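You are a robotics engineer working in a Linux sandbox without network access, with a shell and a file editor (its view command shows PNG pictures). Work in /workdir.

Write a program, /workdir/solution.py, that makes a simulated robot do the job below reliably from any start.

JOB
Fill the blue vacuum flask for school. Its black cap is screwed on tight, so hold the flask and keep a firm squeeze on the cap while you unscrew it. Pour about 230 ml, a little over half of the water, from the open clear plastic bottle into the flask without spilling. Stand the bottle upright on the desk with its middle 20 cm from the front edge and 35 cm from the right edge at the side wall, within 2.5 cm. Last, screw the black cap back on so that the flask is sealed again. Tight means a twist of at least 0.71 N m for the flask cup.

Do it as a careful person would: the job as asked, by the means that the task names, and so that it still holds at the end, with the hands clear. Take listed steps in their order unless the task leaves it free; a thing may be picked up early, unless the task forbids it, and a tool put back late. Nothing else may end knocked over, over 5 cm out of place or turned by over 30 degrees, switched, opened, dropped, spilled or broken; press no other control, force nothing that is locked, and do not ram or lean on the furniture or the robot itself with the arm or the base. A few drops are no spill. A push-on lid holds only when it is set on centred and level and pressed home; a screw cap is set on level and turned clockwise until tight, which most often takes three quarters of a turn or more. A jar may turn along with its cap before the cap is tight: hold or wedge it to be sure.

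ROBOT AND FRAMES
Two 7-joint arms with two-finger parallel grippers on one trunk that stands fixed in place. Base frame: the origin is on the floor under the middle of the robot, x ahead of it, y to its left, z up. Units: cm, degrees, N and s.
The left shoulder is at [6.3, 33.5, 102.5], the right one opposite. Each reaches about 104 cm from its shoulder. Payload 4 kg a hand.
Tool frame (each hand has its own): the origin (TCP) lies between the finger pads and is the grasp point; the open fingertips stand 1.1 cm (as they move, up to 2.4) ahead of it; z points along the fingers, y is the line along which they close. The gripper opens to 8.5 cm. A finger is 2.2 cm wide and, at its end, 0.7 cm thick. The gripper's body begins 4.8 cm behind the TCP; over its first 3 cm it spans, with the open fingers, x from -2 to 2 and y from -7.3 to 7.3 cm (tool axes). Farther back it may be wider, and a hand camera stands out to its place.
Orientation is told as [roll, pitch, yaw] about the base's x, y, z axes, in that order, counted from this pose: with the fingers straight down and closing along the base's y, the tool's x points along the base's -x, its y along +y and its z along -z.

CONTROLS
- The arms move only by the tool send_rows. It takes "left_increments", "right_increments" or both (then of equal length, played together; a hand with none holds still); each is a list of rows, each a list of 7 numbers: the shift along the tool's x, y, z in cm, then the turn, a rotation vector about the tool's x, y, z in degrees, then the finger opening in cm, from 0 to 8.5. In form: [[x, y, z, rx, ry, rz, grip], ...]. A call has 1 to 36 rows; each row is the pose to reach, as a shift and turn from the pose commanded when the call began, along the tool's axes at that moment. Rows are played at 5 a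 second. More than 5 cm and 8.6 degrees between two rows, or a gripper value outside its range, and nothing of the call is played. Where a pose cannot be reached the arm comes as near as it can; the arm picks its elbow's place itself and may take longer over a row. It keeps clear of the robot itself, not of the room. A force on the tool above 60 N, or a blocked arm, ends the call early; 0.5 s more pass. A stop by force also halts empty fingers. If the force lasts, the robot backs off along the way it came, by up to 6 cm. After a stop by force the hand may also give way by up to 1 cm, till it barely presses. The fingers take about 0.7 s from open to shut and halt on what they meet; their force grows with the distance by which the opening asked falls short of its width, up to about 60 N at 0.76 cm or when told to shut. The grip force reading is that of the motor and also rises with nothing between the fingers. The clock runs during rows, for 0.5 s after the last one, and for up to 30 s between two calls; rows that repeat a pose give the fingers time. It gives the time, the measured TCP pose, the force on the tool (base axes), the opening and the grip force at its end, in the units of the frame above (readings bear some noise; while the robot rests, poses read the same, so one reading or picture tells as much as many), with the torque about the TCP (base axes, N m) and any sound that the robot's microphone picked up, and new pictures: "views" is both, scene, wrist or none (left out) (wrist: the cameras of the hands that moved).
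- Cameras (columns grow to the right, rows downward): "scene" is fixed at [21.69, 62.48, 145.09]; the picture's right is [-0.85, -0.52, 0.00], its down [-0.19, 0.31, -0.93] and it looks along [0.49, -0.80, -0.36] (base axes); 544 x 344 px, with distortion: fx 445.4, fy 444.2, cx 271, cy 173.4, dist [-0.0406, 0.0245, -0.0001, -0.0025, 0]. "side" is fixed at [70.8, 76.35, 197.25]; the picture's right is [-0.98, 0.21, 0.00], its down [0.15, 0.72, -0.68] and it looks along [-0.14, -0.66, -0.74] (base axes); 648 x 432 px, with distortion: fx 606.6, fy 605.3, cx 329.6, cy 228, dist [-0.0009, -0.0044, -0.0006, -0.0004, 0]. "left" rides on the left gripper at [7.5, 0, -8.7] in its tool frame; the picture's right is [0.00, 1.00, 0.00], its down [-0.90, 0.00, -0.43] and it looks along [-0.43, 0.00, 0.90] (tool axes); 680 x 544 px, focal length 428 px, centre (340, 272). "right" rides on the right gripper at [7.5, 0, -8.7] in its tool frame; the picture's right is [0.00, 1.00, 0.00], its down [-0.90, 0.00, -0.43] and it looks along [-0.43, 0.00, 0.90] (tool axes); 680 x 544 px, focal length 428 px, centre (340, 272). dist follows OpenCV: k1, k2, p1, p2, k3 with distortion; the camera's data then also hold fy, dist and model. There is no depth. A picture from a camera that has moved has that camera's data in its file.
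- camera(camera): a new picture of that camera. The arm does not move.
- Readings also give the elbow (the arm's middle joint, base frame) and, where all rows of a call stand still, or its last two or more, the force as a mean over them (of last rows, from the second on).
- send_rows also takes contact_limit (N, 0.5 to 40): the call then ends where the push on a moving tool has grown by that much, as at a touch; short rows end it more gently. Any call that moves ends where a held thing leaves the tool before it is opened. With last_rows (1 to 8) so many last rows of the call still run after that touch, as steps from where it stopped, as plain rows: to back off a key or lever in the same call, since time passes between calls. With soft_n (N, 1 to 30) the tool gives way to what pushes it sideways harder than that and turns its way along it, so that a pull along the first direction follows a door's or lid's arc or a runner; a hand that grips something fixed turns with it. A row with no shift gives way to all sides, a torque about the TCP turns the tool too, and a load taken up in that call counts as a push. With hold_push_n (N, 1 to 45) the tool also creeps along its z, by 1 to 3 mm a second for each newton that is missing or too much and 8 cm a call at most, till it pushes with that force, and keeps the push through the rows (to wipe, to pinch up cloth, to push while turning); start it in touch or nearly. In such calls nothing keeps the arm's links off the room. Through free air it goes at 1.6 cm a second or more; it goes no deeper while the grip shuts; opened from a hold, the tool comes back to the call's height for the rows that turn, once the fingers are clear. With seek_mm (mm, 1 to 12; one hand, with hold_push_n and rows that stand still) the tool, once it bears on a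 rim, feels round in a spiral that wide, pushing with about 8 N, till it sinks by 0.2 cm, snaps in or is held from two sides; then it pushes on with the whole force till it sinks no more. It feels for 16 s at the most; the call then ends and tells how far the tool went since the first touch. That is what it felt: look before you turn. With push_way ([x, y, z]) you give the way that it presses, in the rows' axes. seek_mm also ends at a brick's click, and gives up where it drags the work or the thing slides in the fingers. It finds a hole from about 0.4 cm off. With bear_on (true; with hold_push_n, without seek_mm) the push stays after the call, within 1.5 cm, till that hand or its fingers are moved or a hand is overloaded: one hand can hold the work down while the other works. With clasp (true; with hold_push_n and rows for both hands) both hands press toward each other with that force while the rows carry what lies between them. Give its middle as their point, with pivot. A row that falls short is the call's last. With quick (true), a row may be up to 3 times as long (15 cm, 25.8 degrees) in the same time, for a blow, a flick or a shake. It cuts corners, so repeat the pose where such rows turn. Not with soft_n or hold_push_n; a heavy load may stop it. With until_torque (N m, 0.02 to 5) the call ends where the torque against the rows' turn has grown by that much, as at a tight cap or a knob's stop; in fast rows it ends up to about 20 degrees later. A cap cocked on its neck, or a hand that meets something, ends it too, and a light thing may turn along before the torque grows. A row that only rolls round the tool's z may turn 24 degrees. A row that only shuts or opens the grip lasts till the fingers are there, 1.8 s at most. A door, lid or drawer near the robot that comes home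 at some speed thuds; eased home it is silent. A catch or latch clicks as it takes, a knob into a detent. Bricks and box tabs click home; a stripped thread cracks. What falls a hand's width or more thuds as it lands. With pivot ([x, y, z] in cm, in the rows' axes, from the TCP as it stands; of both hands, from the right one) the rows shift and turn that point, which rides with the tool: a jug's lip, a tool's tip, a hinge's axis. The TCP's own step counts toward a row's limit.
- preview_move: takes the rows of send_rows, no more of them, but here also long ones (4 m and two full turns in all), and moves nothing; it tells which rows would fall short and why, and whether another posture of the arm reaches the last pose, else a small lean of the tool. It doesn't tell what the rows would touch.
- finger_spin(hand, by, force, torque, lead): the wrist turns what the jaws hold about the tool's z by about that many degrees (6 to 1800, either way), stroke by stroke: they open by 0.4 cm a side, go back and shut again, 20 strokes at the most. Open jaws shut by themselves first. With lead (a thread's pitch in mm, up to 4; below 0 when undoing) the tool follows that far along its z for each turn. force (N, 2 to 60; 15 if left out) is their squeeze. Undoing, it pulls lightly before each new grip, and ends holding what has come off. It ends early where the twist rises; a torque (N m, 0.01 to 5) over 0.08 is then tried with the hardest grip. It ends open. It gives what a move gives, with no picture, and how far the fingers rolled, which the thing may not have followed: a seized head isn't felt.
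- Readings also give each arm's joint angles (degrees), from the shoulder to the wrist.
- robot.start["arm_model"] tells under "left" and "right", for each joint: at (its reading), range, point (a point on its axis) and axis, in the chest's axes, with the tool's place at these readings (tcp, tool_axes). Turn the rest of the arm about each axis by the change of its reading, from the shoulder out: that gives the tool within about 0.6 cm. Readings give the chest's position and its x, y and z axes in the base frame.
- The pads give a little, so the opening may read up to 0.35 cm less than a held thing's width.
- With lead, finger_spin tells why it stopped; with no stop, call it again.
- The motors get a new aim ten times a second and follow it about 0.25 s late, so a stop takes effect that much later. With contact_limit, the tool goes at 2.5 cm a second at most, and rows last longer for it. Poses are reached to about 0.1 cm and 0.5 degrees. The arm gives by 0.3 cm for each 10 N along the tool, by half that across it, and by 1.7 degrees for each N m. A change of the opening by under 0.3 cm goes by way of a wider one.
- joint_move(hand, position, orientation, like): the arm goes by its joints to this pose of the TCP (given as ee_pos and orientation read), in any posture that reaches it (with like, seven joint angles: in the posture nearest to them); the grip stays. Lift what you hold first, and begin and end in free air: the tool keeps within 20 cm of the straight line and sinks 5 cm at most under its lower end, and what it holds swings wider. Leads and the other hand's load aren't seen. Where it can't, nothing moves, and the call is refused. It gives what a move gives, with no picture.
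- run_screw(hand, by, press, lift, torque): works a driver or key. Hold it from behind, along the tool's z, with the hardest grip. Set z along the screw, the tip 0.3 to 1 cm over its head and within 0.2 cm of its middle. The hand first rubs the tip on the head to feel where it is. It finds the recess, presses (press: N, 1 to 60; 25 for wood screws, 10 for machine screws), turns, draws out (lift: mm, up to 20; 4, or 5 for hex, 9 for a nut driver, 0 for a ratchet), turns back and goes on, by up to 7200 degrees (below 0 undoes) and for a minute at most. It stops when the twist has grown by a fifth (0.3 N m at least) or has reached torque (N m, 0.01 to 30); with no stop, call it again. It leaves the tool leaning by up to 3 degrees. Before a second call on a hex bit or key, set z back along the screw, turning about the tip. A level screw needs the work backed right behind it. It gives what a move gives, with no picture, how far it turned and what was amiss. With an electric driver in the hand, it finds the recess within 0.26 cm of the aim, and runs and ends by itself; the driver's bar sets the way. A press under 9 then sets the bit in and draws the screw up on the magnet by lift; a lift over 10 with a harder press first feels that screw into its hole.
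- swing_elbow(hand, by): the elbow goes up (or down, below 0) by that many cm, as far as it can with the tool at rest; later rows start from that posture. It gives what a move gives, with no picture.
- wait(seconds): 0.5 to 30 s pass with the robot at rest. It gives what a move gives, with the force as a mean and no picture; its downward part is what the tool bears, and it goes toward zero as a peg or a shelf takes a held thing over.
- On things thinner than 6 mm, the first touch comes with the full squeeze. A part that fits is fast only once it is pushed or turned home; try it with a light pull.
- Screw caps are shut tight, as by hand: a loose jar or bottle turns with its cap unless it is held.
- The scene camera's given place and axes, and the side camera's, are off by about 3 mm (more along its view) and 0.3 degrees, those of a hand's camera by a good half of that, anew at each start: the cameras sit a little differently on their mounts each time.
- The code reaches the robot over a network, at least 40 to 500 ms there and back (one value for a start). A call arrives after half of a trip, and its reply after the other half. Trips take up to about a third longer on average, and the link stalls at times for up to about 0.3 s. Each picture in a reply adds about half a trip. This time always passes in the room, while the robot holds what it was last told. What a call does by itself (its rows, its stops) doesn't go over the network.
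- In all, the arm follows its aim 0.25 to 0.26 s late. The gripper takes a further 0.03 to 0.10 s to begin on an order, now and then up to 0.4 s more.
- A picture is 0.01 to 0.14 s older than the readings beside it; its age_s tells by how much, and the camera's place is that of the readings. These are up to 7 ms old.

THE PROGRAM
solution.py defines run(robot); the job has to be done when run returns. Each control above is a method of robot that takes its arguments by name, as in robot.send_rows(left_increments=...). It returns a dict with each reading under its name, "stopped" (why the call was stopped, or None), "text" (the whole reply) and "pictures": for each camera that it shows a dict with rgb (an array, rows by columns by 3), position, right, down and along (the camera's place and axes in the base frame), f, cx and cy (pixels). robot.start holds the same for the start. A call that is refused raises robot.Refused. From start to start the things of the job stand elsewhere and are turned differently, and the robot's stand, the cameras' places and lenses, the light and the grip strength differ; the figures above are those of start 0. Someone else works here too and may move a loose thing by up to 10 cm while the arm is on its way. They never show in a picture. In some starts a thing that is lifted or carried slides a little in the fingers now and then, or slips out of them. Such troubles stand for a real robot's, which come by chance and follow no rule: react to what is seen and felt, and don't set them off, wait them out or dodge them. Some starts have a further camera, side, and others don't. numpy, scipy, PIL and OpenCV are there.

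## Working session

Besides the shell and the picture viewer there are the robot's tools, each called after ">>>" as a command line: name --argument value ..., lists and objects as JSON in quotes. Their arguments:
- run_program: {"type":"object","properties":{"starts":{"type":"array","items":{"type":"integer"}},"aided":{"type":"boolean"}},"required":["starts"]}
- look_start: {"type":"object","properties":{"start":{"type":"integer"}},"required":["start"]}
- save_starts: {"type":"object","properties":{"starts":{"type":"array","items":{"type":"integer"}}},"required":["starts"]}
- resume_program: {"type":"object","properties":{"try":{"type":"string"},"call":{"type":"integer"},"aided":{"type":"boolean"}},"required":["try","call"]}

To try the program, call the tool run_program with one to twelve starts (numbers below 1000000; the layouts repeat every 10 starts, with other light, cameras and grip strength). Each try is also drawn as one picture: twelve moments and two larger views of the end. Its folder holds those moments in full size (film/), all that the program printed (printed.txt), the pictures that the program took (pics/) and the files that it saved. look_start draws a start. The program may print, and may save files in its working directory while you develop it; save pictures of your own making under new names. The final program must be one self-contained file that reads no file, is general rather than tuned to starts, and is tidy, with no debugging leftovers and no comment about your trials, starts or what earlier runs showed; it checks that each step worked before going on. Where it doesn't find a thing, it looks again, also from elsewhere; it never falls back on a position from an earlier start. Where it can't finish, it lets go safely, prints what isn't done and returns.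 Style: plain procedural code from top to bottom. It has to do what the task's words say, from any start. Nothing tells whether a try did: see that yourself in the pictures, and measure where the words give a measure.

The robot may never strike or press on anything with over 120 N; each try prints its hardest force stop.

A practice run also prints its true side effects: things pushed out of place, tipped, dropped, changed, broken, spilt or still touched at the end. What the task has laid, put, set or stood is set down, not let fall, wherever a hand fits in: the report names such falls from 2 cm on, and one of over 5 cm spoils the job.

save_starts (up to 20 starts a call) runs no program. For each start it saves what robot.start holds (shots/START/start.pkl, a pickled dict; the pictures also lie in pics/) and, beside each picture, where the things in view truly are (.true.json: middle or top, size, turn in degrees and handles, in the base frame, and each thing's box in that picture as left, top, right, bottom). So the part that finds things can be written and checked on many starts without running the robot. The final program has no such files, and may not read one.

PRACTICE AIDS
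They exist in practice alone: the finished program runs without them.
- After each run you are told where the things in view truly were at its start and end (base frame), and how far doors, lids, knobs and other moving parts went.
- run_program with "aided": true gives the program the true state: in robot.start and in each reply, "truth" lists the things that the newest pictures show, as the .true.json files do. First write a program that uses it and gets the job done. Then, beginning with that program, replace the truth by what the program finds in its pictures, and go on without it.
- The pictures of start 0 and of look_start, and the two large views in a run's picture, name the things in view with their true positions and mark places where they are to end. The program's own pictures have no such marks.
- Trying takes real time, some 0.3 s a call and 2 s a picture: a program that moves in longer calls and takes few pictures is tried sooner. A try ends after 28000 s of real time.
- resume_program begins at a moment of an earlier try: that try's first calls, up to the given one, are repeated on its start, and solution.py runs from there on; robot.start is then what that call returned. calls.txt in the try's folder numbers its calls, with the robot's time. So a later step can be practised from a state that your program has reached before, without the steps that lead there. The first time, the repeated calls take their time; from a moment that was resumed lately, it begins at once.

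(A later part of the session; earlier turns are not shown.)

>>> run_program --starts '[500,501,502,503,504,505,506,507,508,509,510,517]' --aided false

```text
start 500: the program ran to its end; ended at 466 s after 176 calls; force stops 0; side effects: none; picture: runs/031_start500/film.png
truly, at the start (base frame, cm): vacuum flask middle [77.4, 8.8, 90.6], turned 146.0 degrees; water bottle middle [74.8, -1.1, 88.6], turned -179.0 degrees; desk front strip top [70.5, 19.0, 78.0], turned -90.0 degrees; light switch rocker middle [21.3, -48.6, 129.3], turned to 7.0 degrees (shut -7.0, open 7.0); second light switch rocker middle [18.6, -48.6, 129.3], turned to 7.0 degrees (shut -7.0, open 7.0)
truly, at the end (base frame, cm): vacuum flask middle [77.5, 8.8, 90.6], turned 145.0 degrees; water bottle middle [76.9, -15.1, 88.6], turned 162.0 degrees; desk front strip top [70.5, 19.0, 78.0], turned -90.0 degrees; light switch rocker middle [21.3, -48.6, 129.3], turned to 7.0 degrees (shut -7.0, open 7.0); second light switch rocker middle [18.6, -48.6, 129.3], turned to 7.0 degrees (shut -7.0, open 7.0)
truly, parts that move: light switch rocker turns from -7 (shut) to 7 (open) degrees: 7 at the start, 7 to 7 on the way, 7 at the end; second light switch rocker turns from -7 (shut) to 7 (open) degrees: 7 at the start, 7 to 7 on the way, 7 at the end; backpack zip pull turns from 0 (shut) to 175 (open) degrees: 24.9 at the start, 24.9 to 24.9 on the way, 24.9 at the end; document case lid turns from 0 (shut) to 175 (open) degrees: -0 at the start, -0 to -0 on the way, -0 at the end; green exercise book cover turns from 0 (shut) to 180 (open) degrees: -0 at the start, -0 to -0 on the way, -0 at the end; top drawer unit drawer slides from 0 (shut) to 445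 (open) mm: 0 at the start, 0 to 0 on the way, 0 at the end; dark brown magazine cover turns from 0 (shut) to 180 (open) degrees: -0 at the start, -0 to -0 on the way, -0 at the end; white basketball magazine cover turns from 0 (shut) to 180 (open) degrees: -0 at the start, -0 to -0 on the way, -0 at the end
The cap is off after 380 degrees.
228 ml are in the flask.
The cap is tight after 357 degrees, with 0.98 N m.
The job is done.

start 501: the program ran to its end; ended at 424 s after 164 calls; force stops 0; side effects: none; picture: runs/031_start501/film.png
truly, at the start (base frame, cm): vacuum flask middle [60.0, -3.9, 90.6], turned -22.0 degrees; water bottle middle [54.6, -23.1, 88.6], turned -8.0 degrees; desk front strip top [60.5, 14.0, 78.0], turned -90.0 degrees; flask cup middle [60.0, -3.9, 101.2], turned -22.0 degrees; light switch rocker middle [11.4, -53.6, 129.3], turned to 7.0 degrees (shut -7.0, open 7.0); second light switch rocker middle [8.7, -53.6, 129.3], turned to 7.0 degrees (shut -7.0, open 7.0)
truly, at the end (base frame, cm): vacuum flask middle [60.0, -3.7, 90.6], turned -22.0 degrees; water bottle middle [66.8, -20.1, 88.6], turned -2.0 degrees; desk front strip top [60.5, 14.0, 78.0], turned -90.0 degrees; light switch rocker middle [11.4, -53.6, 129.3], turned to 7.0 degrees (shut -7.0, open 7.0); second light switch rocker middle [8.7, -53.6, 129.3], turned to 7.0 degrees (shut -7.0, open 7.0); flask cup middle [60.0, -3.7, 101.2], turned 69.0 degrees
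truly, parts that move: light switch rocker turns from -7 (shut) to 7 (open) degrees: 7 at the start, 7 to 7 on the way, 7 at the end; second light switch rocker turns from -7 (shut) to 7 (open) degrees: 7 at the start, 7 to 7 on the way, 7 at the end; backpack zip pull turns from 0 (shut) to 175 (open) degrees: 24.9 at the start, 24.9 to 24.9 on the way, 24.9 at the end; document case lid turns from 0 (shut) to 175 (open) degrees: -0 at the start, -0 to -0 on the way, -0 at the end; top drawer unit drawer slides from 0 (shut) to 445 (open) mm: 0 at the start, 0 to 0 on the way, 0 at the end; dark brown magazine cover turns from 0 (shut) to 180 (open) degrees: -0 at the start, -0 to -0 on the way, -0 at the end; white basketball magazine cover turns from 0 (shut) to 180 (open) degrees: -0 at the start, -0 to -0 on the way, -0 at the end; navy magazine cover turns from 0 (shut) to 180 (open) degrees: -0 at the start, -0 to -0 on the way, -0 at the end
The cap is off after 401 degrees.
231 ml are in the flask.
The cap is tight after 350 degrees, with 0.97 N m.
The job is done.

start 502: the program ran to its end; ended at 563 s after 205 calls; force stops 0; side effects: none; picture: runs/031_start502/film.png
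truly, at the start (base frame, cm): vacuum flask middle [61.1, -15.1, 90.6], turned -99.0 degrees; water bottle middle [80.2, -2.5, 88.6], turned -173.0 degrees; desk front strip top [70.5, 19.0, 78.0], turned -90.0 degrees; light switch rocker middle [21.3, -48.6, 129.3], turned to 7.0 degrees (shut -7.0, open 7.0); second light switch rocker middle [18.6, -48.6, 129.3], turned to 7.0 degrees (shut -7.0, open 7.0); flask cup middle [61.1, -15.1, 101.2], turned -99.0 degrees
truly, at the end (base frame, cm): vacuum flask middle [60.9, -15.3, 90.6], turned -100.0 degrees; water bottle middle [76.6, -15.4, 88.6], turned 140.0 degrees; desk front strip top [70.5, 19.0, 78.0], turned -90.0 degrees; light switch rocker middle [21.3, -48.6, 129.3], turned to 7.0 degrees (shut -7.0, open 7.0); second light switch rocker middle [18.6, -48.6, 129.3], turned to 7.0 degrees (shut -7.0, open 7.0); flask cup middle [60.9, -15.3, 101.2], turned -143.0 degrees
truly, parts that move: light switch rocker turns from -7 (shut) to 7 (open) degrees: 7 at the start, 7 to 7 on the way, 7 at the end; second light switch rocker turns from -7 (shut) to 7 (open) degrees: 7 at the start, 7 to 7 on the way, 7 at the end; top drawer unit drawer slides from 0 (shut) to 445 (open) mm: 0 at the start, 0 to 0 on the way, 0 at the end; backpack zip pull turns from 0 (shut) to 175 (open) degrees: 24.9 at the start, 24.9 to 24.9 on the way, 24.9 at the end; document case lid turns from 0 (shut) to 175 (open) degrees: -0 at the start, -0 to -0 on the way, -0 at the end; dark brown magazine cover turns from 0 (shut) to 180 (open) degrees: -0 at the start, -0 to -0 on the way, -0 at the end; white basketball magazine cover turns from 0 (shut) to 180 (open) degrees: -0 at the start, -0 to -0 on the way, -0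 at the end; navy magazine cover turns from 0 (shut) to 180 (open) degrees: -0 at the start, -0 to -0 on the way, -0 at the end
The cap is off after 367 degrees.
245 ml are in the flask.
Setback: the left hand was stopped: stopped in row 15 (left hand): the held thing left the tool; the commanded pose is now the measured one.
The cap is tight after 353 degrees, with 1.07 N m.
The job is done.

start 503: the program ran to its end; ended at 463 s after 190 calls; force stops 0; side effects: none; picture: runs/031_start503/film.png
truly, at the start (base frame, cm): vacuum flask middle [77.6, 15.9, 90.6], turned 110.0 degrees; water bottle middle [74.7, -26.4, 88.6], turned 44.0 degrees; desk front strip top [65.5, 19.0, 78.0], turned -90.0 degrees; light switch rocker middle [16.3, -48.6, 129.3], turned to 7.0 degrees (shut -7.0, open 7.0); second light switch rocker middle [13.6, -48.6, 129.3], turned to 7.0 degrees (shut -7.0, open 7.0)
truly, at the end (base frame, cm): vacuum flask middle [77.6, 15.7, 90.6], turned 109.0 degrees; water bottle middle [72.7, -15.7, 88.6], turned 38.0 degrees; desk front strip top [65.5, 19.0, 78.0], turned -90.0 degrees; light switch rocker middle [16.3, -48.6, 129.3], turned to 7.0 degrees (shut -7.0, open 7.0); second light switch rocker middle [13.6, -48.6, 129.3], turned to 7.0 degrees (shut -7.0, open 7.0)
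truly, parts that move: light switch rocker turns from -7 (shut) to 7 (open) degrees: 7 at the start, 7 to 7 on the way, 7 at the end; second light switch rocker turns from -7 (shut) to 7 (open) degrees: 7 at the start, 7 to 7 on the way, 7 at the end; backpack zip pull turns from 0 (shut) to 175 (open) degrees: 24.9 at the start, 24.9 to 24.9 on the way, 24.9 at the end; document case lid turns from 0 (shut) to 175 (open) degrees: -0 at the start, -0 to -0 on the way, -0 at the end; green exercise book cover turns from 0 (shut) to 180 (open) degrees: -0 at the start, -0 to -0 on the way, -0 at the end; top drawer unit drawer slides from 0 (shut) to 445 (open) mm: 0 at the start, 0 to 0 on the way, 0 at the end; dark brown magazine cover turns from 0 (shut) to 180 (open) degrees: -0 at the start, -0 to -0 on the way, -0 at the end; white basketball magazine cover turns from 0 (shut) to 180 (open) degrees: -0 at the start, -0 to -0 on the way, -0 at the end
The cap is off after 416 degrees.
Setback: the left hand was stopped: stopped in row 4 (left hand): the held thing left the tool; the commanded pose is now the measured one.
216 ml are in the flask.
The cap is tight after 354 degrees, with 1.00 N m.
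The job is done.

start 504: the program ran to its end; ended at 423 s after 169 calls; force stops 0; side effects: none; picture: runs/031_start504/film.png
truly, at the start (base frame, cm): vacuum flask middle [64.1, 21.8, 90.6], turned 46.0 degrees; water bottle middle [56.3, 5.6, 88.6], turned 119.0 degrees; desk front strip top [65.5, 14.0, 78.0], turned -90.0 degrees; flask cup middle [64.1, 21.8, 101.2], turned 46.0 degrees
truly, at the end (base frame, cm): vacuum flask middle [64.5, 21.7, 90.6], turned 43.0 degrees; water bottle middle [72.1, -20.5, 88.6], turned 99.0 degrees; desk front strip top [65.5, 14.0, 78.0], turned -90.0 degrees; light switch rocker middle [16.3, -53.6, 129.3], turned to 7.0 degrees (shut -7.0, open 7.0); flask cup middle [64.5, 21.7, 101.2], turned 120.0 degrees; second light switch rocker middle [13.6, -53.6, 129.3], turned to 7.0 degrees (shut -7.0, open 7.0)
truly, parts that move: light switch rocker turns from -7 (shut) to 7 (open) degrees: 7 at the start, 7 to 7 on the way, 7 at the end; second light switch rocker turns from -7 (shut) to 7 (open) degrees: 7 at the start, 7 to 7 on the way, 7 at the end; backpack zip pull turns from 0 (shut) to 175 (open) degrees: 24.9 at the start, 24.9 to 24.9 on the way, 24.9 at the end; document case lid turns from 0 (shut) to 175 (open) degrees: -0 at the start, -0 to -0 on the way, -0 at the end; green exercise book cover turns from 0 (shut) to 180 (open) degrees: -0 at the start, -0 to -0 on the way, -0 at the end; top drawer unit drawer slides from 0 (shut) to 445 (open) mm: 0 at the start, 0 to 0 on the way, 0 at the end; dark brown magazine cover turns from 0 (shut) to 180 (open) degrees: -0 at the start, -0 to -0 on the way, -0 at the end; white basketball magazine cover turns from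 0 (shut) to 180 (open) degrees: -0 at the start, -0 to -0 on the way, -0 at the end
The cap is off after 378 degrees.
239 ml are in the flask.
The cap is tight after 354 degrees, with 1.02 N m.
The job is done.

start 505: the program ran to its end; ended at 452 s after 172 calls; force stops 0; side effects: none; picture: runs/031_start505/film.png
truly, at the start (base frame, cm): vacuum flask middle [76.6, 22.0, 90.6], turned -154.0 degrees; water bottle middle [70.5, 6.4, 88.6], turned 62.0 degrees; desk front strip top [65.5, 19.0, 78.0], turned -90.0 degrees
truly, at the end (base frame, cm): vacuum flask middle [76.6, 22.1, 90.6], turned -159.0 degrees; water bottle middle [72.1, -15.3, 88.6], turned 47.0 degrees; desk front strip top [65.5, 19.0, 78.0], turned -90.0 degrees; flask cup middle [76.6, 22.1, 101.2], turned -177.0 degrees
truly, parts that move: backpack zip pull turns from 0 (shut) to 175 (open) degrees: 24.9 at the start, 24.9 to 24.9 on the way, 24.9 at the end; document case lid turns from 0 (shut) to 175 (open) degrees: -0 at the start, -0 to -0 on the way, -0 at the end; green exercise book cover turns from 0 (shut) to 180 (open) degrees: -0 at the start, -0 to -0 on the way, -0 at the end; top drawer unit drawer slides from 0 (shut) to 445 (open) mm: 0 at the start, 0 to 0 on the way, 0 at the end; dark brown magazine cover turns from 0 (shut) to 180 (open) degrees: -0 at the start, -0 to -0 on the way, -0 at the end; white basketball magazine cover turns from 0 (shut) to 180 (open) degrees: -0 at the start, -0 to -0 on the way, -0 at the end; navy magazine cover turns from 0 (shut) to 180 (open) degrees: -0 at the start, -0 to -0 on the way, -0 at the end; thick reading book cover turns from 0 (shut) to 180 (open) degrees: -0 at the start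, -0 to -0 on the way, -0 at the end
The cap is off after 375 degrees.
242 ml are in the flask.
The cap is tight after 357 degrees, with 0.97 N m.
The job is done.

start 506: the program ran to its end; ended at 435 s after 170 calls; force stops 0; side effects: none; picture: runs/031_start506/film.png
truly, at the start (base frame, cm): vacuum flask middle [54.9, 21.0, 90.6], turned 104.0 degrees; water bottle middle [54.7, -16.7, 88.6], turned 155.0 degrees; desk front strip top [60.5, 19.0, 78.0], turned -90.0 degrees; flask cup middle [54.9, 21.0, 101.2], turned 104.0 degrees
truly, at the end (base frame, cm): vacuum flask middle [54.7, 21.0, 90.6], turned 92.0 degrees; water bottle middle [67.7, -15.7, 88.6], turned 154.0 degrees; desk front strip top [60.5, 19.0, 78.0], turned -90.0 degrees; flask cup middle [54.7, 21.0, 101.2], turned 157.0 degrees; light switch rocker middle [11.3, -48.6, 129.3], turned to 7.0 degrees (shut -7.0, open 7.0); second light switch rocker middle [8.6, -48.6, 129.3], turned to 7.0 degrees (shut -7.0, open 7.0)
truly, parts that move: backpack zip pull turns from 0 (shut) to 175 (open) degrees: 24.9 at the start, 24.9 to 24.9 on the way, 24.9 at the end; document case lid turns from 0 (shut) to 175 (open) degrees: -0 at the start, -0 to -0 on the way, -0 at the end; top drawer unit drawer slides from 0 (shut) to 445 (open) mm: 0 at the start, 0 to 0 on the way, 0 at the end; dark brown magazine cover turns from 0 (shut) to 180 (open) degrees: -0 at the start, -0 to -0 on the way, -0 at the end; white basketball magazine cover turns from 0 (shut) to 180 (open) degrees: -0 at the start, -0 to -0 on the way, -0 at the end; navy magazine cover turns from 0 (shut) to 180 (open) degrees: -0 at the start, -0 to -0 on the way, -0 at the end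; thick reading book cover turns from 0 (shut) to 180 (open) degrees: -0 at the start, -0 to -0 on the way, -0 at the end; magazine with the red title cover turns from 0 (shut) to 180 (open) degrees: -0 at the start, -0 to -0 on the way, -0 at the end
The cap is off after 448 degrees.
222 ml are in the flask.
The cap is tight after 361 degrees, with 1.03 N m.
The job is done.

start 507: the program ran to its end; ended at 424 s after 169 calls; force stops 0; side effects: none; picture: runs/031_start507/film.png
truly, at the start (base frame, cm): vacuum flask middle [62.7, 41.0, 90.6], turned 46.0 degrees; water bottle middle [74.3, 21.8, 88.6], turned 113.0 degrees; desk front strip top [65.5, 19.0, 78.0], turned -90.0 degrees; flask cup middle [62.7, 41.0, 101.2], turned 46.0 degrees
truly, at the end (base frame, cm): vacuum flask middle [62.8, 40.9, 90.6], turned 46.0 degrees; water bottle middle [72.9, -15.6, 88.6], turned 84.0 degrees; desk front strip top [65.5, 19.0, 78.0], turned -90.0 degrees; light switch rocker middle [16.3, -48.6, 129.3], turned to 7.0 degrees (shut -7.0, open 7.0); second light switch rocker middle [13.6, -48.6, 129.3], turned to 7.0 degrees (shut -7.0, open 7.0); flask cup middle [62.8, 40.9, 101.2], turned 9.0 degrees
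truly, parts that move: light switch rocker turns from -7 (shut) to 7 (open) degrees: 7 at the start, 7 to 7 on the way, 7 at the end; second light switch rocker turns from -7 (shut) to 7 (open) degrees: 7 at the start, 7 to 7 on the way, 7 at the end; backpack zip pull turns from 0 (shut) to 175 (open) degrees: 24.9 at the start, 24.9 to 24.9 on the way, 24.9 at the end; document case lid turns from 0 (shut) to 175 (open) degrees: -0 at the start, -0 to -0 on the way, -0 at the end; top drawer unit drawer slides from 0 (shut) to 445 (open) mm: 0 at the start, 0 to 0 on the way, 0 at the end; dark brown magazine cover turns from 0 (shut) to 180 (open) degrees: -0 at the start, -0 to -0 on the way, -0 at the end; white basketball magazine cover turns from 0 (shut) to 180 (open) degrees: -0 at the start, -0 to -0 on the way, -0 at the end; navy magazine cover turns from 0 (shut) to 180 (open) degrees: -0 at the start, -0 to -0 on the way, -0 at the end
The cap is off after 386 degrees.
220 ml are in the flask.
The cap is tight after 430 degrees, with 1.04 N m.
The job is done.

start 508: the program ran to its end; ended at 421 s after 167 calls; force stops 0; side effects: none; picture: runs/031_start508/film.png
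truly, at the start (base frame, cm): vacuum flask middle [71.3, 16.0, 90.6], turned -122.0 degrees; water bottle middle [63.5, -16.7, 88.6], turned 144.0 degrees; desk front strip top [65.5, 19.0, 78.0], turned -90.0 degrees; light switch rocker middle [16.3, -48.6, 129.3], turned to 7.0 degrees (shut -7.0, open 7.0); second light switch rocker middle [13.6, -48.6, 129.3], turned to 7.0 degrees (shut -7.0, open 7.0); flask cup middle [71.3, 16.0, 101.2], turned -122.0 degrees
truly, at the end (base frame, cm): vacuum flask middle [71.1, 16.2, 90.6], turned -118.0 degrees; water bottle middle [72.0, -15.3, 88.6], turned 135.0 degrees; desk front strip top [65.5, 19.0, 78.0], turned -90.0 degrees; light switch rocker middle [16.3, -48.6, 129.3], turned to 7.0 degrees (shut -7.0, open 7.0); second light switch rocker middle [13.6, -48.6, 129.3], turned to 7.0 degrees (shut -7.0, open 7.0); flask cup middle [71.1, 16.2, 101.2], turned -127.0 degrees
truly, parts that move: light switch rocker turns from -7 (shut) to 7 (open) degrees: 7 at the start, 7 to 7 on the way, 7 at the end; second light switch rocker turns from -7 (shut) to 7 (open) degrees: 7 at the start, 7 to 7 on the way, 7 at the end; backpack zip pull turns from 0 (shut) to 175 (open) degrees: 24.9 at the start, 24.9 to 24.9 on the way, 24.9 at the end; document case lid turns from 0 (shut) to 175 (open) degrees: -0 at the start, -0 to -0 on the way, -0 at the end; top drawer unit drawer slides from 0 (shut) to 445 (open) mm: 0 at the start, 0 to 0 on the way, 0 at the end; dark brown magazine cover turns from 0 (shut) to 180 (open) degrees: -0 at the start, -0 to -0 on the way, -0 at the end; white basketball magazine cover turns from 0 (shut) to 180 (open) degrees: -0 at the start, -0 to -0 on the way, -0 at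 the end; navy magazine cover turns from 0 (shut) to 180 (open) degrees: -0 at the start, -0 to -0 on the way, -0 at the end
The cap is off after 427 degrees.
Setback: the left hand fell short of its aim.
235 ml are in the flask.
The cap is tight after 351 degrees, with 0.97 N m.
The job is done.

start 509: the program ran to its end; ended at 406 s after 163 calls; force stops 0; side effects: none; picture: runs/031_start509/film.png
truly, at the start (base frame, cm): vacuum flask middle [71.8, 26.0, 90.6], turned 25.0 degrees; water bottle middle [61.2, -5.2, 88.6], turned -121.0 degrees; desk front strip top [60.5, 19.0, 78.0], turned -90.0 degrees
truly, at the end (base frame, cm): vacuum flask middle [72.1, 25.9, 90.6], turned 23.0 degrees; water bottle middle [67.0, -15.0, 88.6], turned -146.0 degrees; desk front strip top [60.5, 19.0, 78.0], turned -90.0 degrees; light switch rocker middle [11.3, -48.6, 129.3], turned to 7.0 degrees (shut -7.0, open 7.0); second light switch rocker middle [8.6, -48.6, 129.3], turned to 7.0 degrees (shut -7.0, open 7.0); flask cup middle [72.1, 25.9, 101.2], turned 99.0 degrees
truly, parts that move: light switch rocker turns from -7 (shut) to 7 (open) degrees: 7 at the start, 7 to 7 on the way, 7 at the end; second light switch rocker turns from -7 (shut) to 7 (open) degrees: 7 at the start, 7 to 7 on the way, 7 at the end; backpack zip pull turns from 0 (shut) to 175 (open) degrees: 24.9 at the start, 24.9 to 24.9 on the way, 24.9 at the end; document case lid turns from 0 (shut) to 175 (open) degrees: -0 at the start, -0 to -0 on the way, -0 at the end; top drawer unit drawer slides from 0 (shut) to 445 (open) mm: 0 at the start, 0 to 0 on the way, 0 at the end; dark brown magazine cover turns from 0 (shut) to 180 (open)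 degrees: -0 at the start, -0 to -0 on the way, -0 at the end; white basketball magazine cover turns from 0 (shut) to 180 (open) degrees: -0 at the start, -0 to -0 on the way, -0 at the end; navy magazine cover turns from 0 (shut) to 180 (open) degrees: -0 at the start, -0 to -0 on the way, -0 at the end
The cap is off after 426 degrees.
213 ml are in the flask.
The cap is tight after 354 degrees, with 0.97 N m.
The job is done.

start 510: the program ran to its end; ended at 459 s after 165 calls; force stops 0; side effects: none; picture: runs/031_start510/film.png
truly, at the start (base frame, cm): vacuum flask middle [77.4, 8.8, 90.6], turned 146.0 degrees; water bottle middle [74.8, -1.1, 88.6], turned -179.0 degrees; desk front strip top [70.5, 19.0, 78.0], turned -90.0 degrees
truly, at the end (base frame, cm): vacuum flask middle [77.6, 8.1, 90.6], turned 142.0 degrees; water bottle middle [77.2, -15.5, 88.6], turned 161.0 degrees; desk front strip top [70.5, 19.0, 78.0], turned -90.0 degrees; light switch rocker middle [21.3, -48.6, 129.3], turned to 7.0 degrees (shut -7.0, open 7.0); second light switch rocker middle [18.6, -48.6, 129.3], turned to 7.0 degrees (shut -7.0, open 7.0)
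truly, parts that move: backpack zip pull turns from 0 (shut) to 175 (open) degrees: 24.9 at the start, 24.9 to 24.9 on the way, 24.9 at the end; document case lid turns from 0 (shut) to 175 (open) degrees: -0 at the start, -0 to -0 on the way, -0 at the end; green exercise book cover turns from 0 (shut) to 180 (open) degrees: -0 at the start, -0 to -0 on the way, -0 at the end; top drawer unit drawer slides from 0 (shut) to 445 (open) mm: 0 at the start, 0 to 0 on the way, 0 at the end; dark brown magazine cover turns from 0 (shut) to 180 (open) degrees: -0 at the start, -0 to -0 on the way, -0 at the end; white basketball magazine cover turns from 0 (shut) to 180 (open) degrees: -0 at the start, -0 to -0 on the way, -0 at the end; navy magazine cover turns from 0 (shut) to 180 (open) degrees: -0 at the start, -0 to -0 on the way, -0 at the end; thick reading book cover turns from 0 (shut) to 180 (open) degrees: -0 at the start, -0 to -0 on the way, -0 at the end
The cap is off after 385 degrees.
223 ml are in the flask.
The cap is tight after 353 degrees, with 1.01 N m.
The job is done.

start 517: the program ran to its end; ended at 490 s after 169 calls; force stops 0; side effects: none; picture: runs/031_start517/film.png
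truly, at the start (base frame, cm): vacuum flask middle [62.7, 41.0, 90.6], turned 47.0 degrees; water bottle middle [74.3, 21.8, 88.6], turned 114.0 degrees; desk front strip top [65.5, 19.0, 78.0], turned -90.0 degrees; light switch rocker middle [16.4, -48.6, 129.3], turned to 7.0 degrees (shut -7.0, open 7.0); second light switch rocker middle [13.7, -48.6, 129.3], turned to 7.0 degrees (shut -7.0, open 7.0); flask cup middle [62.7, 41.0, 101.2], turned 46.0 degrees; lid middle [61.0, -25.0, 78.6], turned -90.0 degrees
truly, at the end (base frame, cm): vacuum flask middle [62.8, 41.1, 90.6], turned 46.0 degrees; water bottle middle [72.0, -15.5, 88.6], turned 54.0 degrees; desk front strip top [65.5, 19.0, 78.0], turned -90.0 degrees; light switch rocker middle [16.4, -48.6, 129.3], turned to 7.0 degrees (shut -7.0, open 7.0); second light switch rocker middle [13.7, -48.6, 129.3], turned to 7.0 degrees (shut -7.0, open 7.0); flask cup middle [62.8, 41.1, 101.2], turned -176.0 degrees
truly, parts that move: light switch rocker turns from -7 (shut) to 7 (open) degrees: 7 at the start, 7 to 7 on the way, 7 at the end; second light switch rocker turns from -7 (shut) to 7 (open) degrees: 7 at the start, 7 to 7 on the way, 7 at the end; backpack zip pull turns from 0 (shut) to 175 (open) degrees: 24.9 at the start, 24.9 to 24.9 on the way, 24.9 at the end; document case lid turns from 0 (shut) to 175 (open) degrees: -0 at the start, -0 to -0 on the way, -0 at the end; top drawer unit drawer slides from 0 (shut) to 445 (open) mm: 0 at the start, 0 to 0 on the way, 0 at the end; green exercise book cover turns from 0 (shut) to 180 (open) degrees: -0 at the start, -0 to -0 on the way, -0 at the end; dark brown magazine cover turns from 0 (shut) to 180 (open) degrees: -0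 at the start, -0 to -0 on the way, -0 at the end; white basketball magazine cover turns from 0 (shut) to 180 (open) degrees: -0 at the start, -0 to -0 on the way, -0 at the end
Setback: the right arm took another posture than planned.
The cap is off after 440 degrees.
227 ml are in the flask.
The cap is tight after 357 degrees, with 0.95 N m.
The job is done.
```

View /workdir/runs/031_start502/film.png

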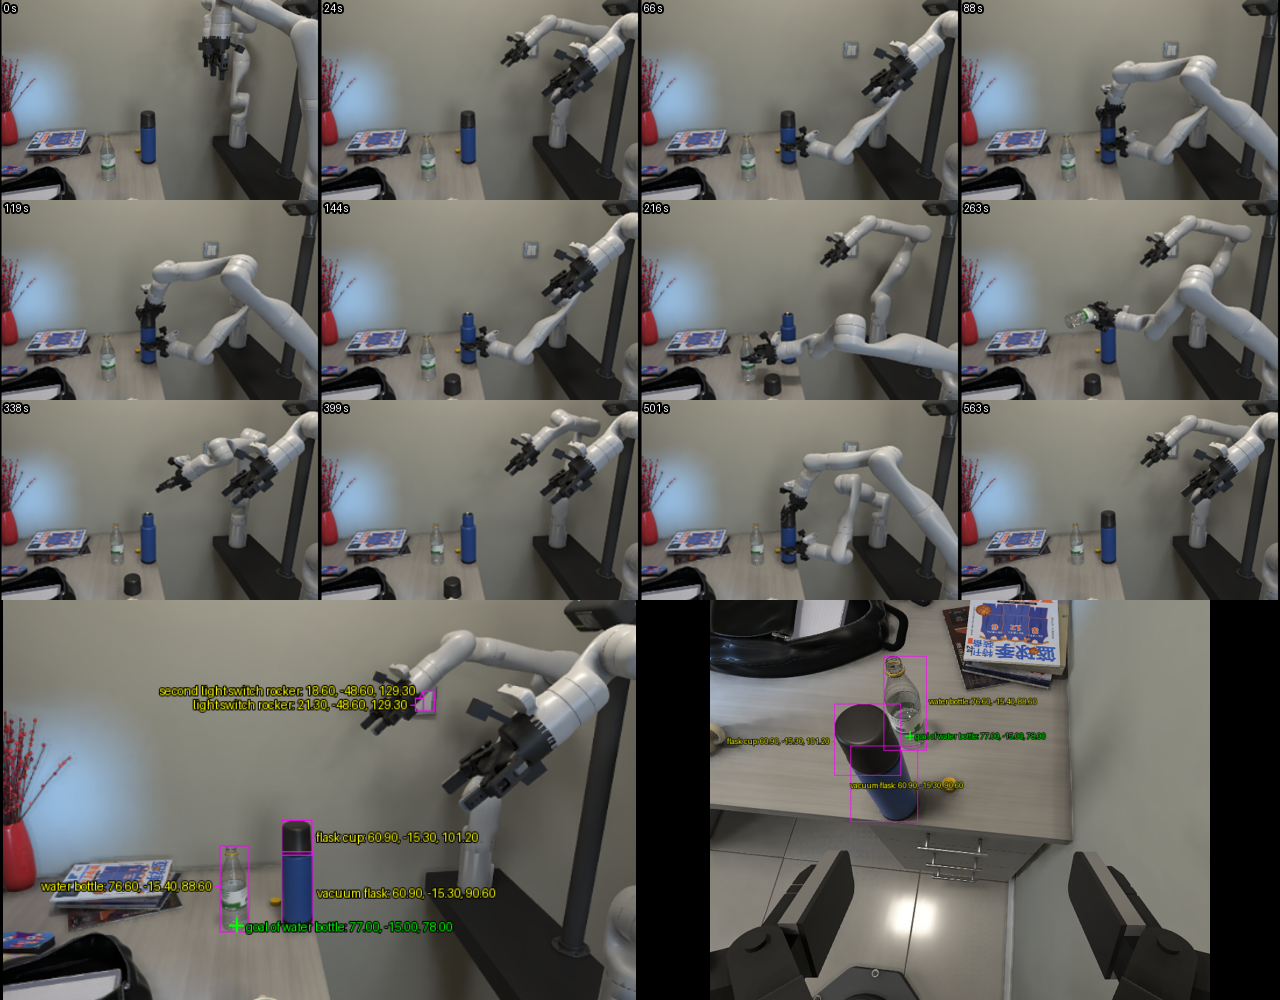

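```bash
cd /workdir && for s in 502 503 508 517; do echo == $s; ls runs/031_start$s; cat runs/031_start$s/printed.txt; done; sed -n 60,175p runs/031_start502/calls.txt | cut -c1-170
```

```text
== 502
calls.txt
film
film.png
pics
printed.txt
solution.py
The cap is off after 367 degrees.
245 ml are in the flask.
Setback: the left hand was stopped: stopped in row 15 (left hand): the held thing left the tool; the commanded pose is now the measured one.
The cap is tight after 353 degrees, with 1.07 N m.
The job is done.
== 503
calls.txt
film
film.png
pics
printed.txt
solution.py
The cap is off after 416 degrees.
Setback: the left hand was stopped: stopped in row 4 (left hand): the held thing left the tool; the commanded pose is now the measured one.
216 ml are in the flask.
The cap is tight after 354 degrees, with 1.00 N m.
The job is done.
== 508
calls.txt
film
film.png
pics
printed.txt
solution.py
The cap is off after 427 degrees.
Setback: the left hand fell short of its aim.
235 ml are in the flask.
The cap is tight after 351 degrees, with 0.97 N m.
The job is done.
== 517
calls.txt
film
film.png
pics
printed.txt
solution.py
Setback: the right arm took another posture than planned.
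The cap is off after 440 degrees.
227 ml are in the flask.
The cap is tight after 357 degrees, with 0.95 N m.
The job is done.
60 162.8 s camera
61 164.8 s send_rows
62 167.0 s send_rows
63 167.3 s camera
64 169.6 s send_rows
65 203.2 s joint_move
66 203.6 s camera
67 207.1 s send_rows
68 207.4 s camera
69 209.4 s send_rows
70 211.8 s send_rows
71 212.1 s camera
72 213.4 s send_rows
73 215.5 s send_rows
74 215.9 s camera
75 219.1 s send_rows
76 221.9 s send_rows
77 224.7 s send_rows
78 226.9 s send_rows
79 227.2 s camera
80 230.5 s send_rows
81 246.4 s wait
82 246.7 s camera
83 248.0 s send_rows
84 250.1 s send_rows
85 257.4 s send_rows
86 259.3 s send_rows
87 262.5 s wait
88 264.0 s send_rows
89 267.2 s wait
90 268.2 s send_rows
91 271.4 s wait
92 273.5 s send_rows
93 284.3 s wait
94 287.0 s send_rows
95 288.6 s send_rows
96 290.3 s send_rows
97 291.9 s send_rows
98 294.2 s send_rows
99 296.9 s send_rows
100 298.1 s send_rows
101 300.8 s send_rows
102 303.2 s send_rows
103 307.5 s joint_move
104 307.9 s camera
105 308.4 s camera
106 310.8 s send_rows
107 311.1 s camera
108 314.4 s send_rows
109 314.7 s camera
110 316.7 s send_rows
111 318.8 s send_rows
112 319.1 s camera
113 321.2 s send_rows
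114 338.0 s joint_move
115 338.3 s camera
116 341.2 s send_rows
117 341.5 s camera
118 343.0 s send_rows
119 345.3 s send_rows
120 347.3 s send_rows
121 351.6 s joint_move
122 353.1 s send_rows
123 353.4 s camera
124 357.4 s send_rows
125 357.7 s camera
126 361.2 s send_rows
127 362.9 s send_rows
128 366.6 s send_rows
129 367.8 s send_rows
130 369.6 s send_rows
131 370.7 s send_rows
132 374.8 s joint_move
133 376.0 s send_rows
134 378.1 s send_rows
135 380.9 s send_rows
136 386.7 s joint_move
137 387.0 s camera
138 387.6 s camera
139 389.8 s send_rows
140 390.2 s camera
141 393.5 s send_rows
142 393.8 s camera
143 395.9 s send_rows
144 397.9 s send_rows
145 398.2 s camera
146 400.4 s send_rows
147 423.9 s joint_move
148 424.3 s camera
149 427.2 s send_rows
150 427.5 s camera
151 428.8 s send_rows
152 431.0 s send_rows
153 432.7 s send_rows
154 436.6 s joint_move
155 438.2 s send_rows
156 438.6 s camera
157 442.5 s send_rows
158 442.8 s camera
159 445.7 s send_rows
160 447.3 s send_rows
161 452.8 s send_rows
162 453.1 s camera
163 454.7 s send_rows
164 457.0 s send_rows
165 460.2 s send_rows
166 463.8 s send_rows
167 467.9 s send_rows
168 471.6 s send_rows
169 476.4 s send_rows
170 480.1 s send_rows
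171 484.2 s send_rows
172 487.9 s send_rows
173 492.8 s send_rows
174 496.5 s send_rows
175 500.9 s send_rows
```

View /workdir/runs/031_start503/film.png

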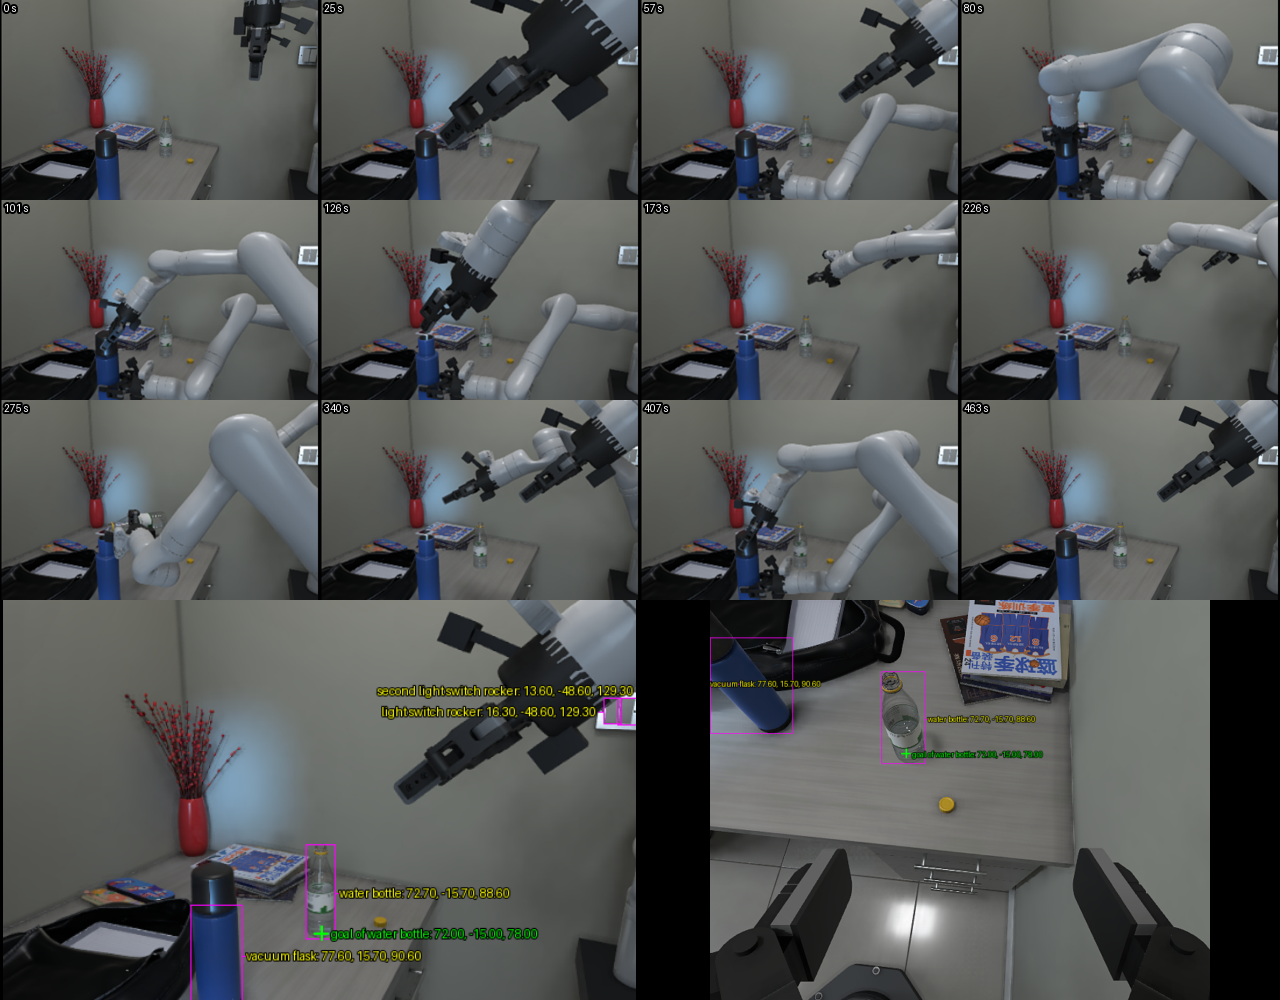

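View /workdir/runs/031_start508/film.png

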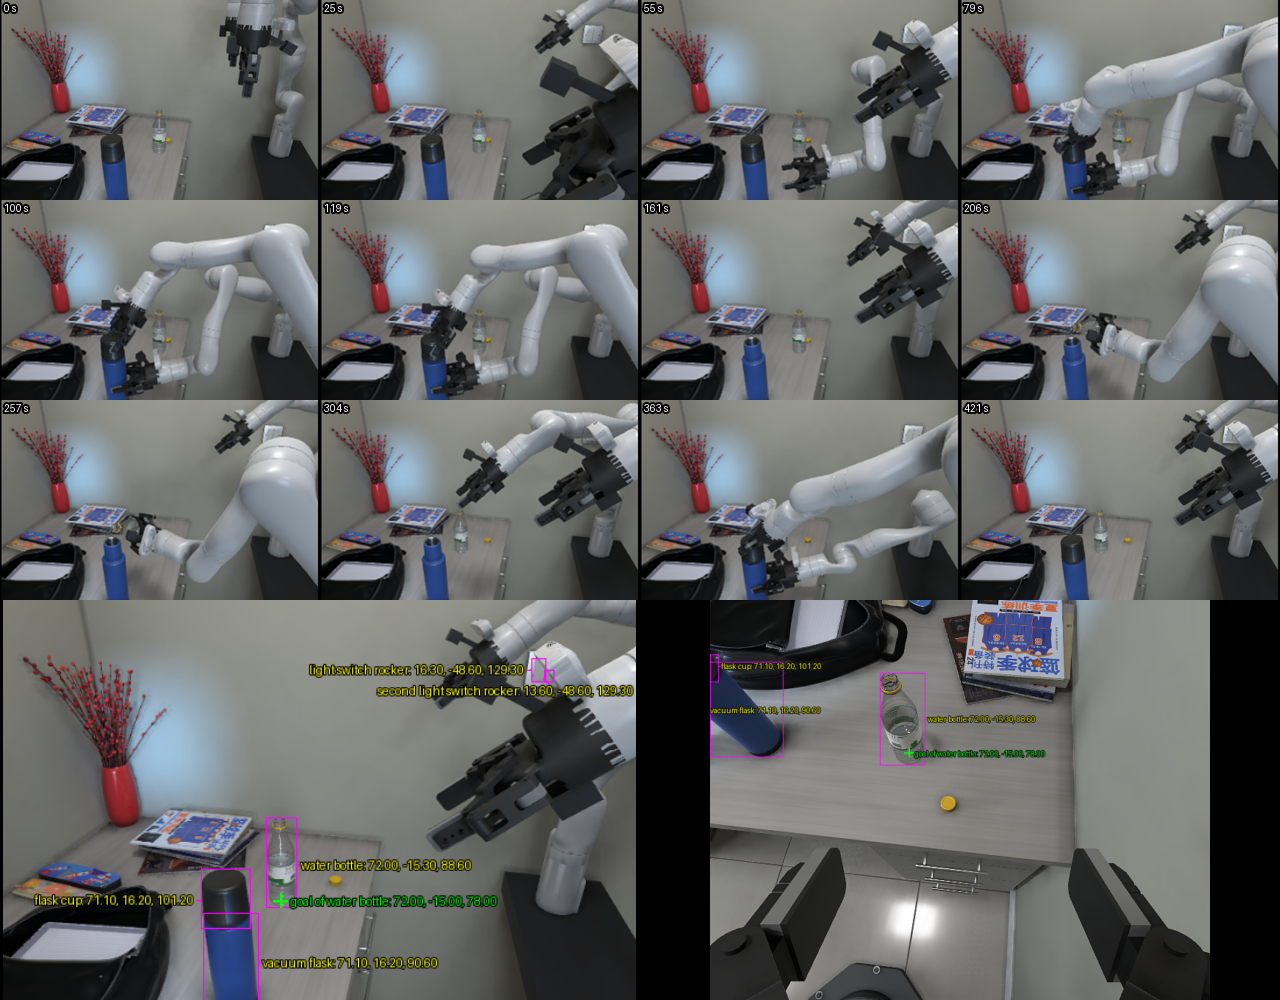

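```bash
cd /workdir && for s in 503 508; do echo == $s; sed -n 36,100p runs/031_start$s/calls.txt | tr '\n' ';' | sed 's/send_rows/r/g; s/camera/c/g'; echo; ls runs/031_start$s/pics | grep png | tr '\n' ' '; echo; done; echo == 517; sed -n 1,40p runs/031_start517/calls.txt | tr '\n' ';'| sed 's/send_rows/r/g; s/camera/c/g'; ls runs/031_start502/pics | grep png | tr '\n' ' '
```

```text
== 503
36 100.2 s r;37 101.0 s r;38 106.0 s r;39 109.0 s r;40 110.4 s r;41 112.0 s r;42 113.8 s r;43 118.7 s r;44 120.5 s r;45 121.5 s r;46 123.3 s r;47 125.7 s r;48 128.4 s joint_move;49 129.4 s r;50 131.2 s r;51 133.6 s r;52 139.6 s joint_move;53 139.8 s c;54 139.9 s c;55 141.8 s r;56 141.9 s c;57 144.8 s r;58 144.8 s c;59 146.5 s r;60 148.3 s r;61 148.5 s c;62 150.3 s r;63 173.1 s joint_move;64 173.2 s c;65 175.7 s r;66 175.8 s c;67 176.6 s r;68 178.8 s r;69 178.9 s c;70 179.8 s r;71 181.7 s r;72 181.8 s c;73 184.2 s r;74 185.2 s r;75 188.2 s r;76 189.0 s r;77 193.5 s joint_move;78 193.6 s c;79 193.8 s c;80 195.7 s r;81 195.8 s c;82 198.6 s r;83 198.7 s c;84 200.4 s r;85 202.2 s r;86 202.3 s c;87 204.2 s r;88 225.8 s joint_move;89 225.8 s c;90 228.5 s r;91 228.6 s c;92 229.5 s r;93 231.5 s r;94 231.6 s c;95 232.5 s r;96 234.4 s r;97 234.5 s c;98 236.3 s r;99 238.9 s r;100 241.3 s r;
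000_left.png 000_right.png 000_scene.png 000_side.png 010_left.png 011_right.png 013_left.png 016_left.png 019_right.png 024_right.png 026_right.png 069_left.png 070_right.png 073_left.png 075_left.png 078_right.png 083_left.png 085_left.png 088_left.png 091_right.png 098_left.png 099_right.png 102_left.png 104_left.png 107_right.png 111_left.png 113_left.png 116_left.png 119_right.png 125_left.png 129_left.png 152_left.png 153_right.png 155_left.png 157_left.png 160_right.png 164_right.png 166_right.png 172_left.png 174_left.png 179_left.png 213_left.png 214_right.png 217_left.png 219_left.png 222_right.png 
== 508
36 98.3 s r;37 100.2 s r;38 100.9 s r;39 105.6 s r;40 108.4 s r;41 109.8 s r;42 111.4 s r;43 115.8 s r;44 119.4 s r;45 120.8 s r;46 122.4 s r;47 124.4 s r;48 130.7 s r;49 133.0 s r;50 136.8 s r;51 141.0 s joint_move;52 142.0 s r;53 143.7 s r;54 146.3 s r;55 150.8 s joint_move;56 150.9 s c;57 151.0 s c;58 153.7 s r;59 153.8 s c;60 156.7 s r;61 156.8 s c;62 158.7 s r;63 160.6 s r;64 160.7 s c;65 162.6 s r;66 185.1 s joint_move;67 185.2 s c;68 188.2 s r;69 188.4 s c;70 190.0 s r;71 192.2 s r;72 192.3 s c;73 193.2 s r;74 195.1 s r;75 195.2 s c;76 197.5 s r;77 199.1 s r;78 200.7 s r;79 202.9 s r;80 202.9 s c;81 206.0 s r;82 221.6 s wait;83 221.7 s c;84 222.6 s r;85 224.5 s r;86 231.5 s r;87 233.1 s r;88 236.1 s wait;89 237.1 s r;90 240.1 s wait;91 240.9 s r;92 243.9 s wait;93 246.5 s r;94 257.1 s wait;95 259.5 s r;96 260.3 s r;97 261.9 s r;98 264.3 s r;99 265.6 s r;100 268.1 s r;
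000_left.png 000_right.png 000_scene.png 000_side.png 010_left.png 011_right.png 013_left.png 016_left.png 019_right.png 024_right.png 026_right.png 074_left.png 075_right.png 077_left.png 079_left.png 083_right.png 087_left.png 089_left.png 092_left.png 096_right.png 101_left.png 106_left.png 131_left.png 132_right.png 134_left.png 136_left.png 140_right.png 144_right.png 146_right.png 152_left.png 155_left.png 159_left.png 191_left.png 192_right.png 194_left.png 196_left.png 199_right.png 
== 517
1 1.1 s joint_move;2 2.3 s r;3 3.4 s r;4 12.7 s joint_move;5 14.2 s r;6 15.4 s r;7 24.3 s joint_move;8 24.7 s c;9 25.3 s c;10 27.8 s r;11 28.1 s c;12 31.3 s r;13 31.7 s c;14 33.8 s r;15 36.1 s r;16 36.5 s c;17 38.7 s r;18 56.1 s joint_move;19 56.5 s c;20 59.7 s r;21 60.2 s c;22 61.6 s r;23 63.9 s r;24 65.7 s r;25 69.5 s joint_move;26 70.8 s r;27 73.1 s r;28 78.0 s r;29 83.3 s r;30 89.4 s r;31 92.9 s r;32 98.9 s r;33 102.5 s r;34 104.2 s r;35 105.3 s r;36 110.4 s r;37 114.0 s r;38 115.6 s r;39 116.8 s r;40 122.5 s r;000_left.png 000_right.png 000_scene.png 000_side.png 011_left.png 012_right.png 014_left.png 017_left.png 020_right.png 025_right.png 027_right.png 073_left.png 074_right.png 076_left.png 078_left.png 082_right.png 086_left.png 088_left.png 091_left.png 095_right.png 100_left.png 105_left.png 130_left.png 131_right.png 133_left.png 135_left.png 139_right.png 143_right.png 145_right.png 151_left.png 154_left.png 167_left.png 168_right.png 170_left.png 172_left.png 175_right.png 180_right.png 182_right.png 188_left.png 190_left.png 195_left.png 232_left.png 233_right.png 235_left.png 237_left.png 241_right.png 
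```

```bash
cd /workdir && cat dev/lib.py | head -60; ls dev; ls runs/031_start509/pics | tr '\n' ' '; ls runs/031_start509/film; cat runs/031_start509/pics/000_right.json | head -c 900
```

```text
import re
import sys,time,pickle,glob,json,numpy as np
np.set_printoptions(precision=2,suppress=True,linewidth=170)
for f in 'a_head b_kin c_plan e_see'.split(): exec(open(f'/workdir/src/{f}.py').read())
LAY=[((77.4,8.8),(74.8,-1.1),57,-50),((60,-3.9),(54.6,-23.1),47,-55),((61.1,-15.1),(80.2,-2.5),57,-50),((77.6,15.9),(74.7,-26.4),52,-50),((64.1,21.8),(56.3,5.6),52,-55),((76.6,22),(70.5,6.4),52,-50),((54.9,21),(54.7,-16.7),47,-50),((62.7,41),(74.3,21.8),52,-50),((71.3,16),(63.5,-16.7),52,-50),((71.8,26),(61.2,-5.2),47,-50)]
from PIL import Image
def loadpic(path):
    c=json.load(open(path.replace('.png','.json'))); c['rgb']=np.array(Image.open(path).convert('RGB')); return c
def overlay(pic,name,foot,axes=np.eye(3),size=420):
    v=view_of(pic); P=np.concatenate([project(v,silhouette(v,o,foot,axes,90)[0]) for o,_,_ in EDGES[name]])
    Q=np.clip(P,0,[680,544]); c=(Q.min(0)+Q.max(0))/2; h=(Q.max(0)-Q.min(0)).max()/2+10; k=size/2/h
    M=np.array([[k,0,size/2-k*c[0]],[0,k,size/2-k*c[1]]]); im=cv2.warpAffine(pic['rgb'],M,(size,size),flags=cv2.INTER_CUBIC)
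    im=(255*(im/255)**0.7).astype(np.uint8)
    for p in P*k+M[:,2]: cv2.circle(im,tuple(int(x*16) for x in p),14,(255,0,0),-1,cv2.LINE_AA,4)
    return im
def sheet(ims,cols,out='/tmp/m1.png'):
    ims=ims+[ims[0]*0]*(-len(ims)%cols); Image.fromarray(np.vstack([np.hstack(ims[i:i+cols]) for i in range(0,len(ims),cols)])).save(out)
def pics_of(run):
    lines=[l for l in open(run+'/trace.txt') if ' PIC' in l]
    files=[f for f in sorted(glob.glob(run+'/pics/*.png')) if not f.split('/')[-1].startswith('000')]
    assert len(files)>=len(lines)-1,(len(files),len(lines))
    out=[]
    for l,f in zip(lines,files):
        tr={m[0]:(np.array(eval(m[1])),float(m[2]),float(m[3])) for m in re.findall(r'(\w+)(\[[-\d., ]+\])y(-?\d+)t(-?[\d.]+)',l)}
        out.append((l.split()[2],f,tr))
    return out
def surveys(pattern):
    for run in sorted(glob.glob(pattern)):
        s=int(run.split('start')[1]); cur=[]; last={}
        P=pics_of(run)+[('end',None,{})]
        groups=[]
        for who,f,tr in P:
            if who.startswith('survey'): cur.append((f,tr))
            elif cur: groups.append(cur); cur=[]
            if cur and len(cur)==5 and 0: pass
        for g in groups:
            tr={}
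            for f,t in g: tr.update(t)
            later=[t['cup'] for w,f,t in P if f and f>g[-1][0] and 'cup' in t]
            if 'cup' not in tr and later: tr['cup']=later[0]
            yield s,[f for f,_ in g][:5],tr
cycle.py
drop.py
e1.py
e2.py
e3.py
e3b.py
e4.py
e5.py
e6.py
e7.py
endwise.py
lib.py
mont.py
poured.py
r_survey.py
src_016
src_018
src_025
src_pre_final
sum.sh
t_cap400.py
t_capnew.py
t_funnel.py
t_hand.py
t_ik.py
t_lie.py
t_lie2.py
t_lie3.py
t_moved.py
t_neck.py
t_plan.py
t_plan2.py
t_plan3.py
t_plan4.py
t_right.py
t_right2.py
t_right3.py
t_right4.py
t_ring.py
t_ring2.py
t_see.py
t_start.py
t_start2.py
t_sv.py
t_watch.py
trace.py
vlib.py
xlib.py
000_left.json 000_left.png 000_right.json 000_right.png 000_scene.json 000_scene.png 000_side.json 000_side.png 010_left.json 010_left.png 011_right.json 011_right.png 013_left.json 013_left.png 016_left.json 016_left.png 019_right.json 019_right.png 024_right.json 024_right.png 026_right.json 026_right.png 072_left.json 072_left.png 073_right.json 073_right.png 075_left.json 075_left.png 078_left.json 078_left.png 081_right.json 081_right.png 085_right.json 085_right.png 087_right.json 087_right.png 090_right.json 090_right.png 093_left.json 093_left.png 099_right.json 099_right.png 103_right.json 103_right.png 126_left.json 126_left.png 127_right.json 127_right.png 129_left.json 129_left.png 131_left.json 131_left.png 135_right.json 135_right.png 139_right.json 139_right.png 141_right.json 141_right.png 147_left.json 147_left.png 150_left.json 150_left.png 154_left.json 154_left.png 185_left.json 185_left.png 186_right.json 186_right.png 188_left.json 188_left.png 190_left.json 190_left.png 193_right.json 193_right.png 00_0s.png
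01_25s.png
02_55s.png
03_74s.png
04_98s.png
05_122s.png
06_139s.png
07_189s.png
08_243s.png
09_292s.png
10_352s.png
11_406s.png
{"position": [28.51, -10.91, 133.05], "right": [-0.0001, 1.0, -0.0006], "down": [0.9017, 0.0004, 0.4324], "along": [0.4324, -0.0004, -0.9017], "f": 427.6, "cx": 340.0, "cy": 272.0, "age_s": 0.037}
```

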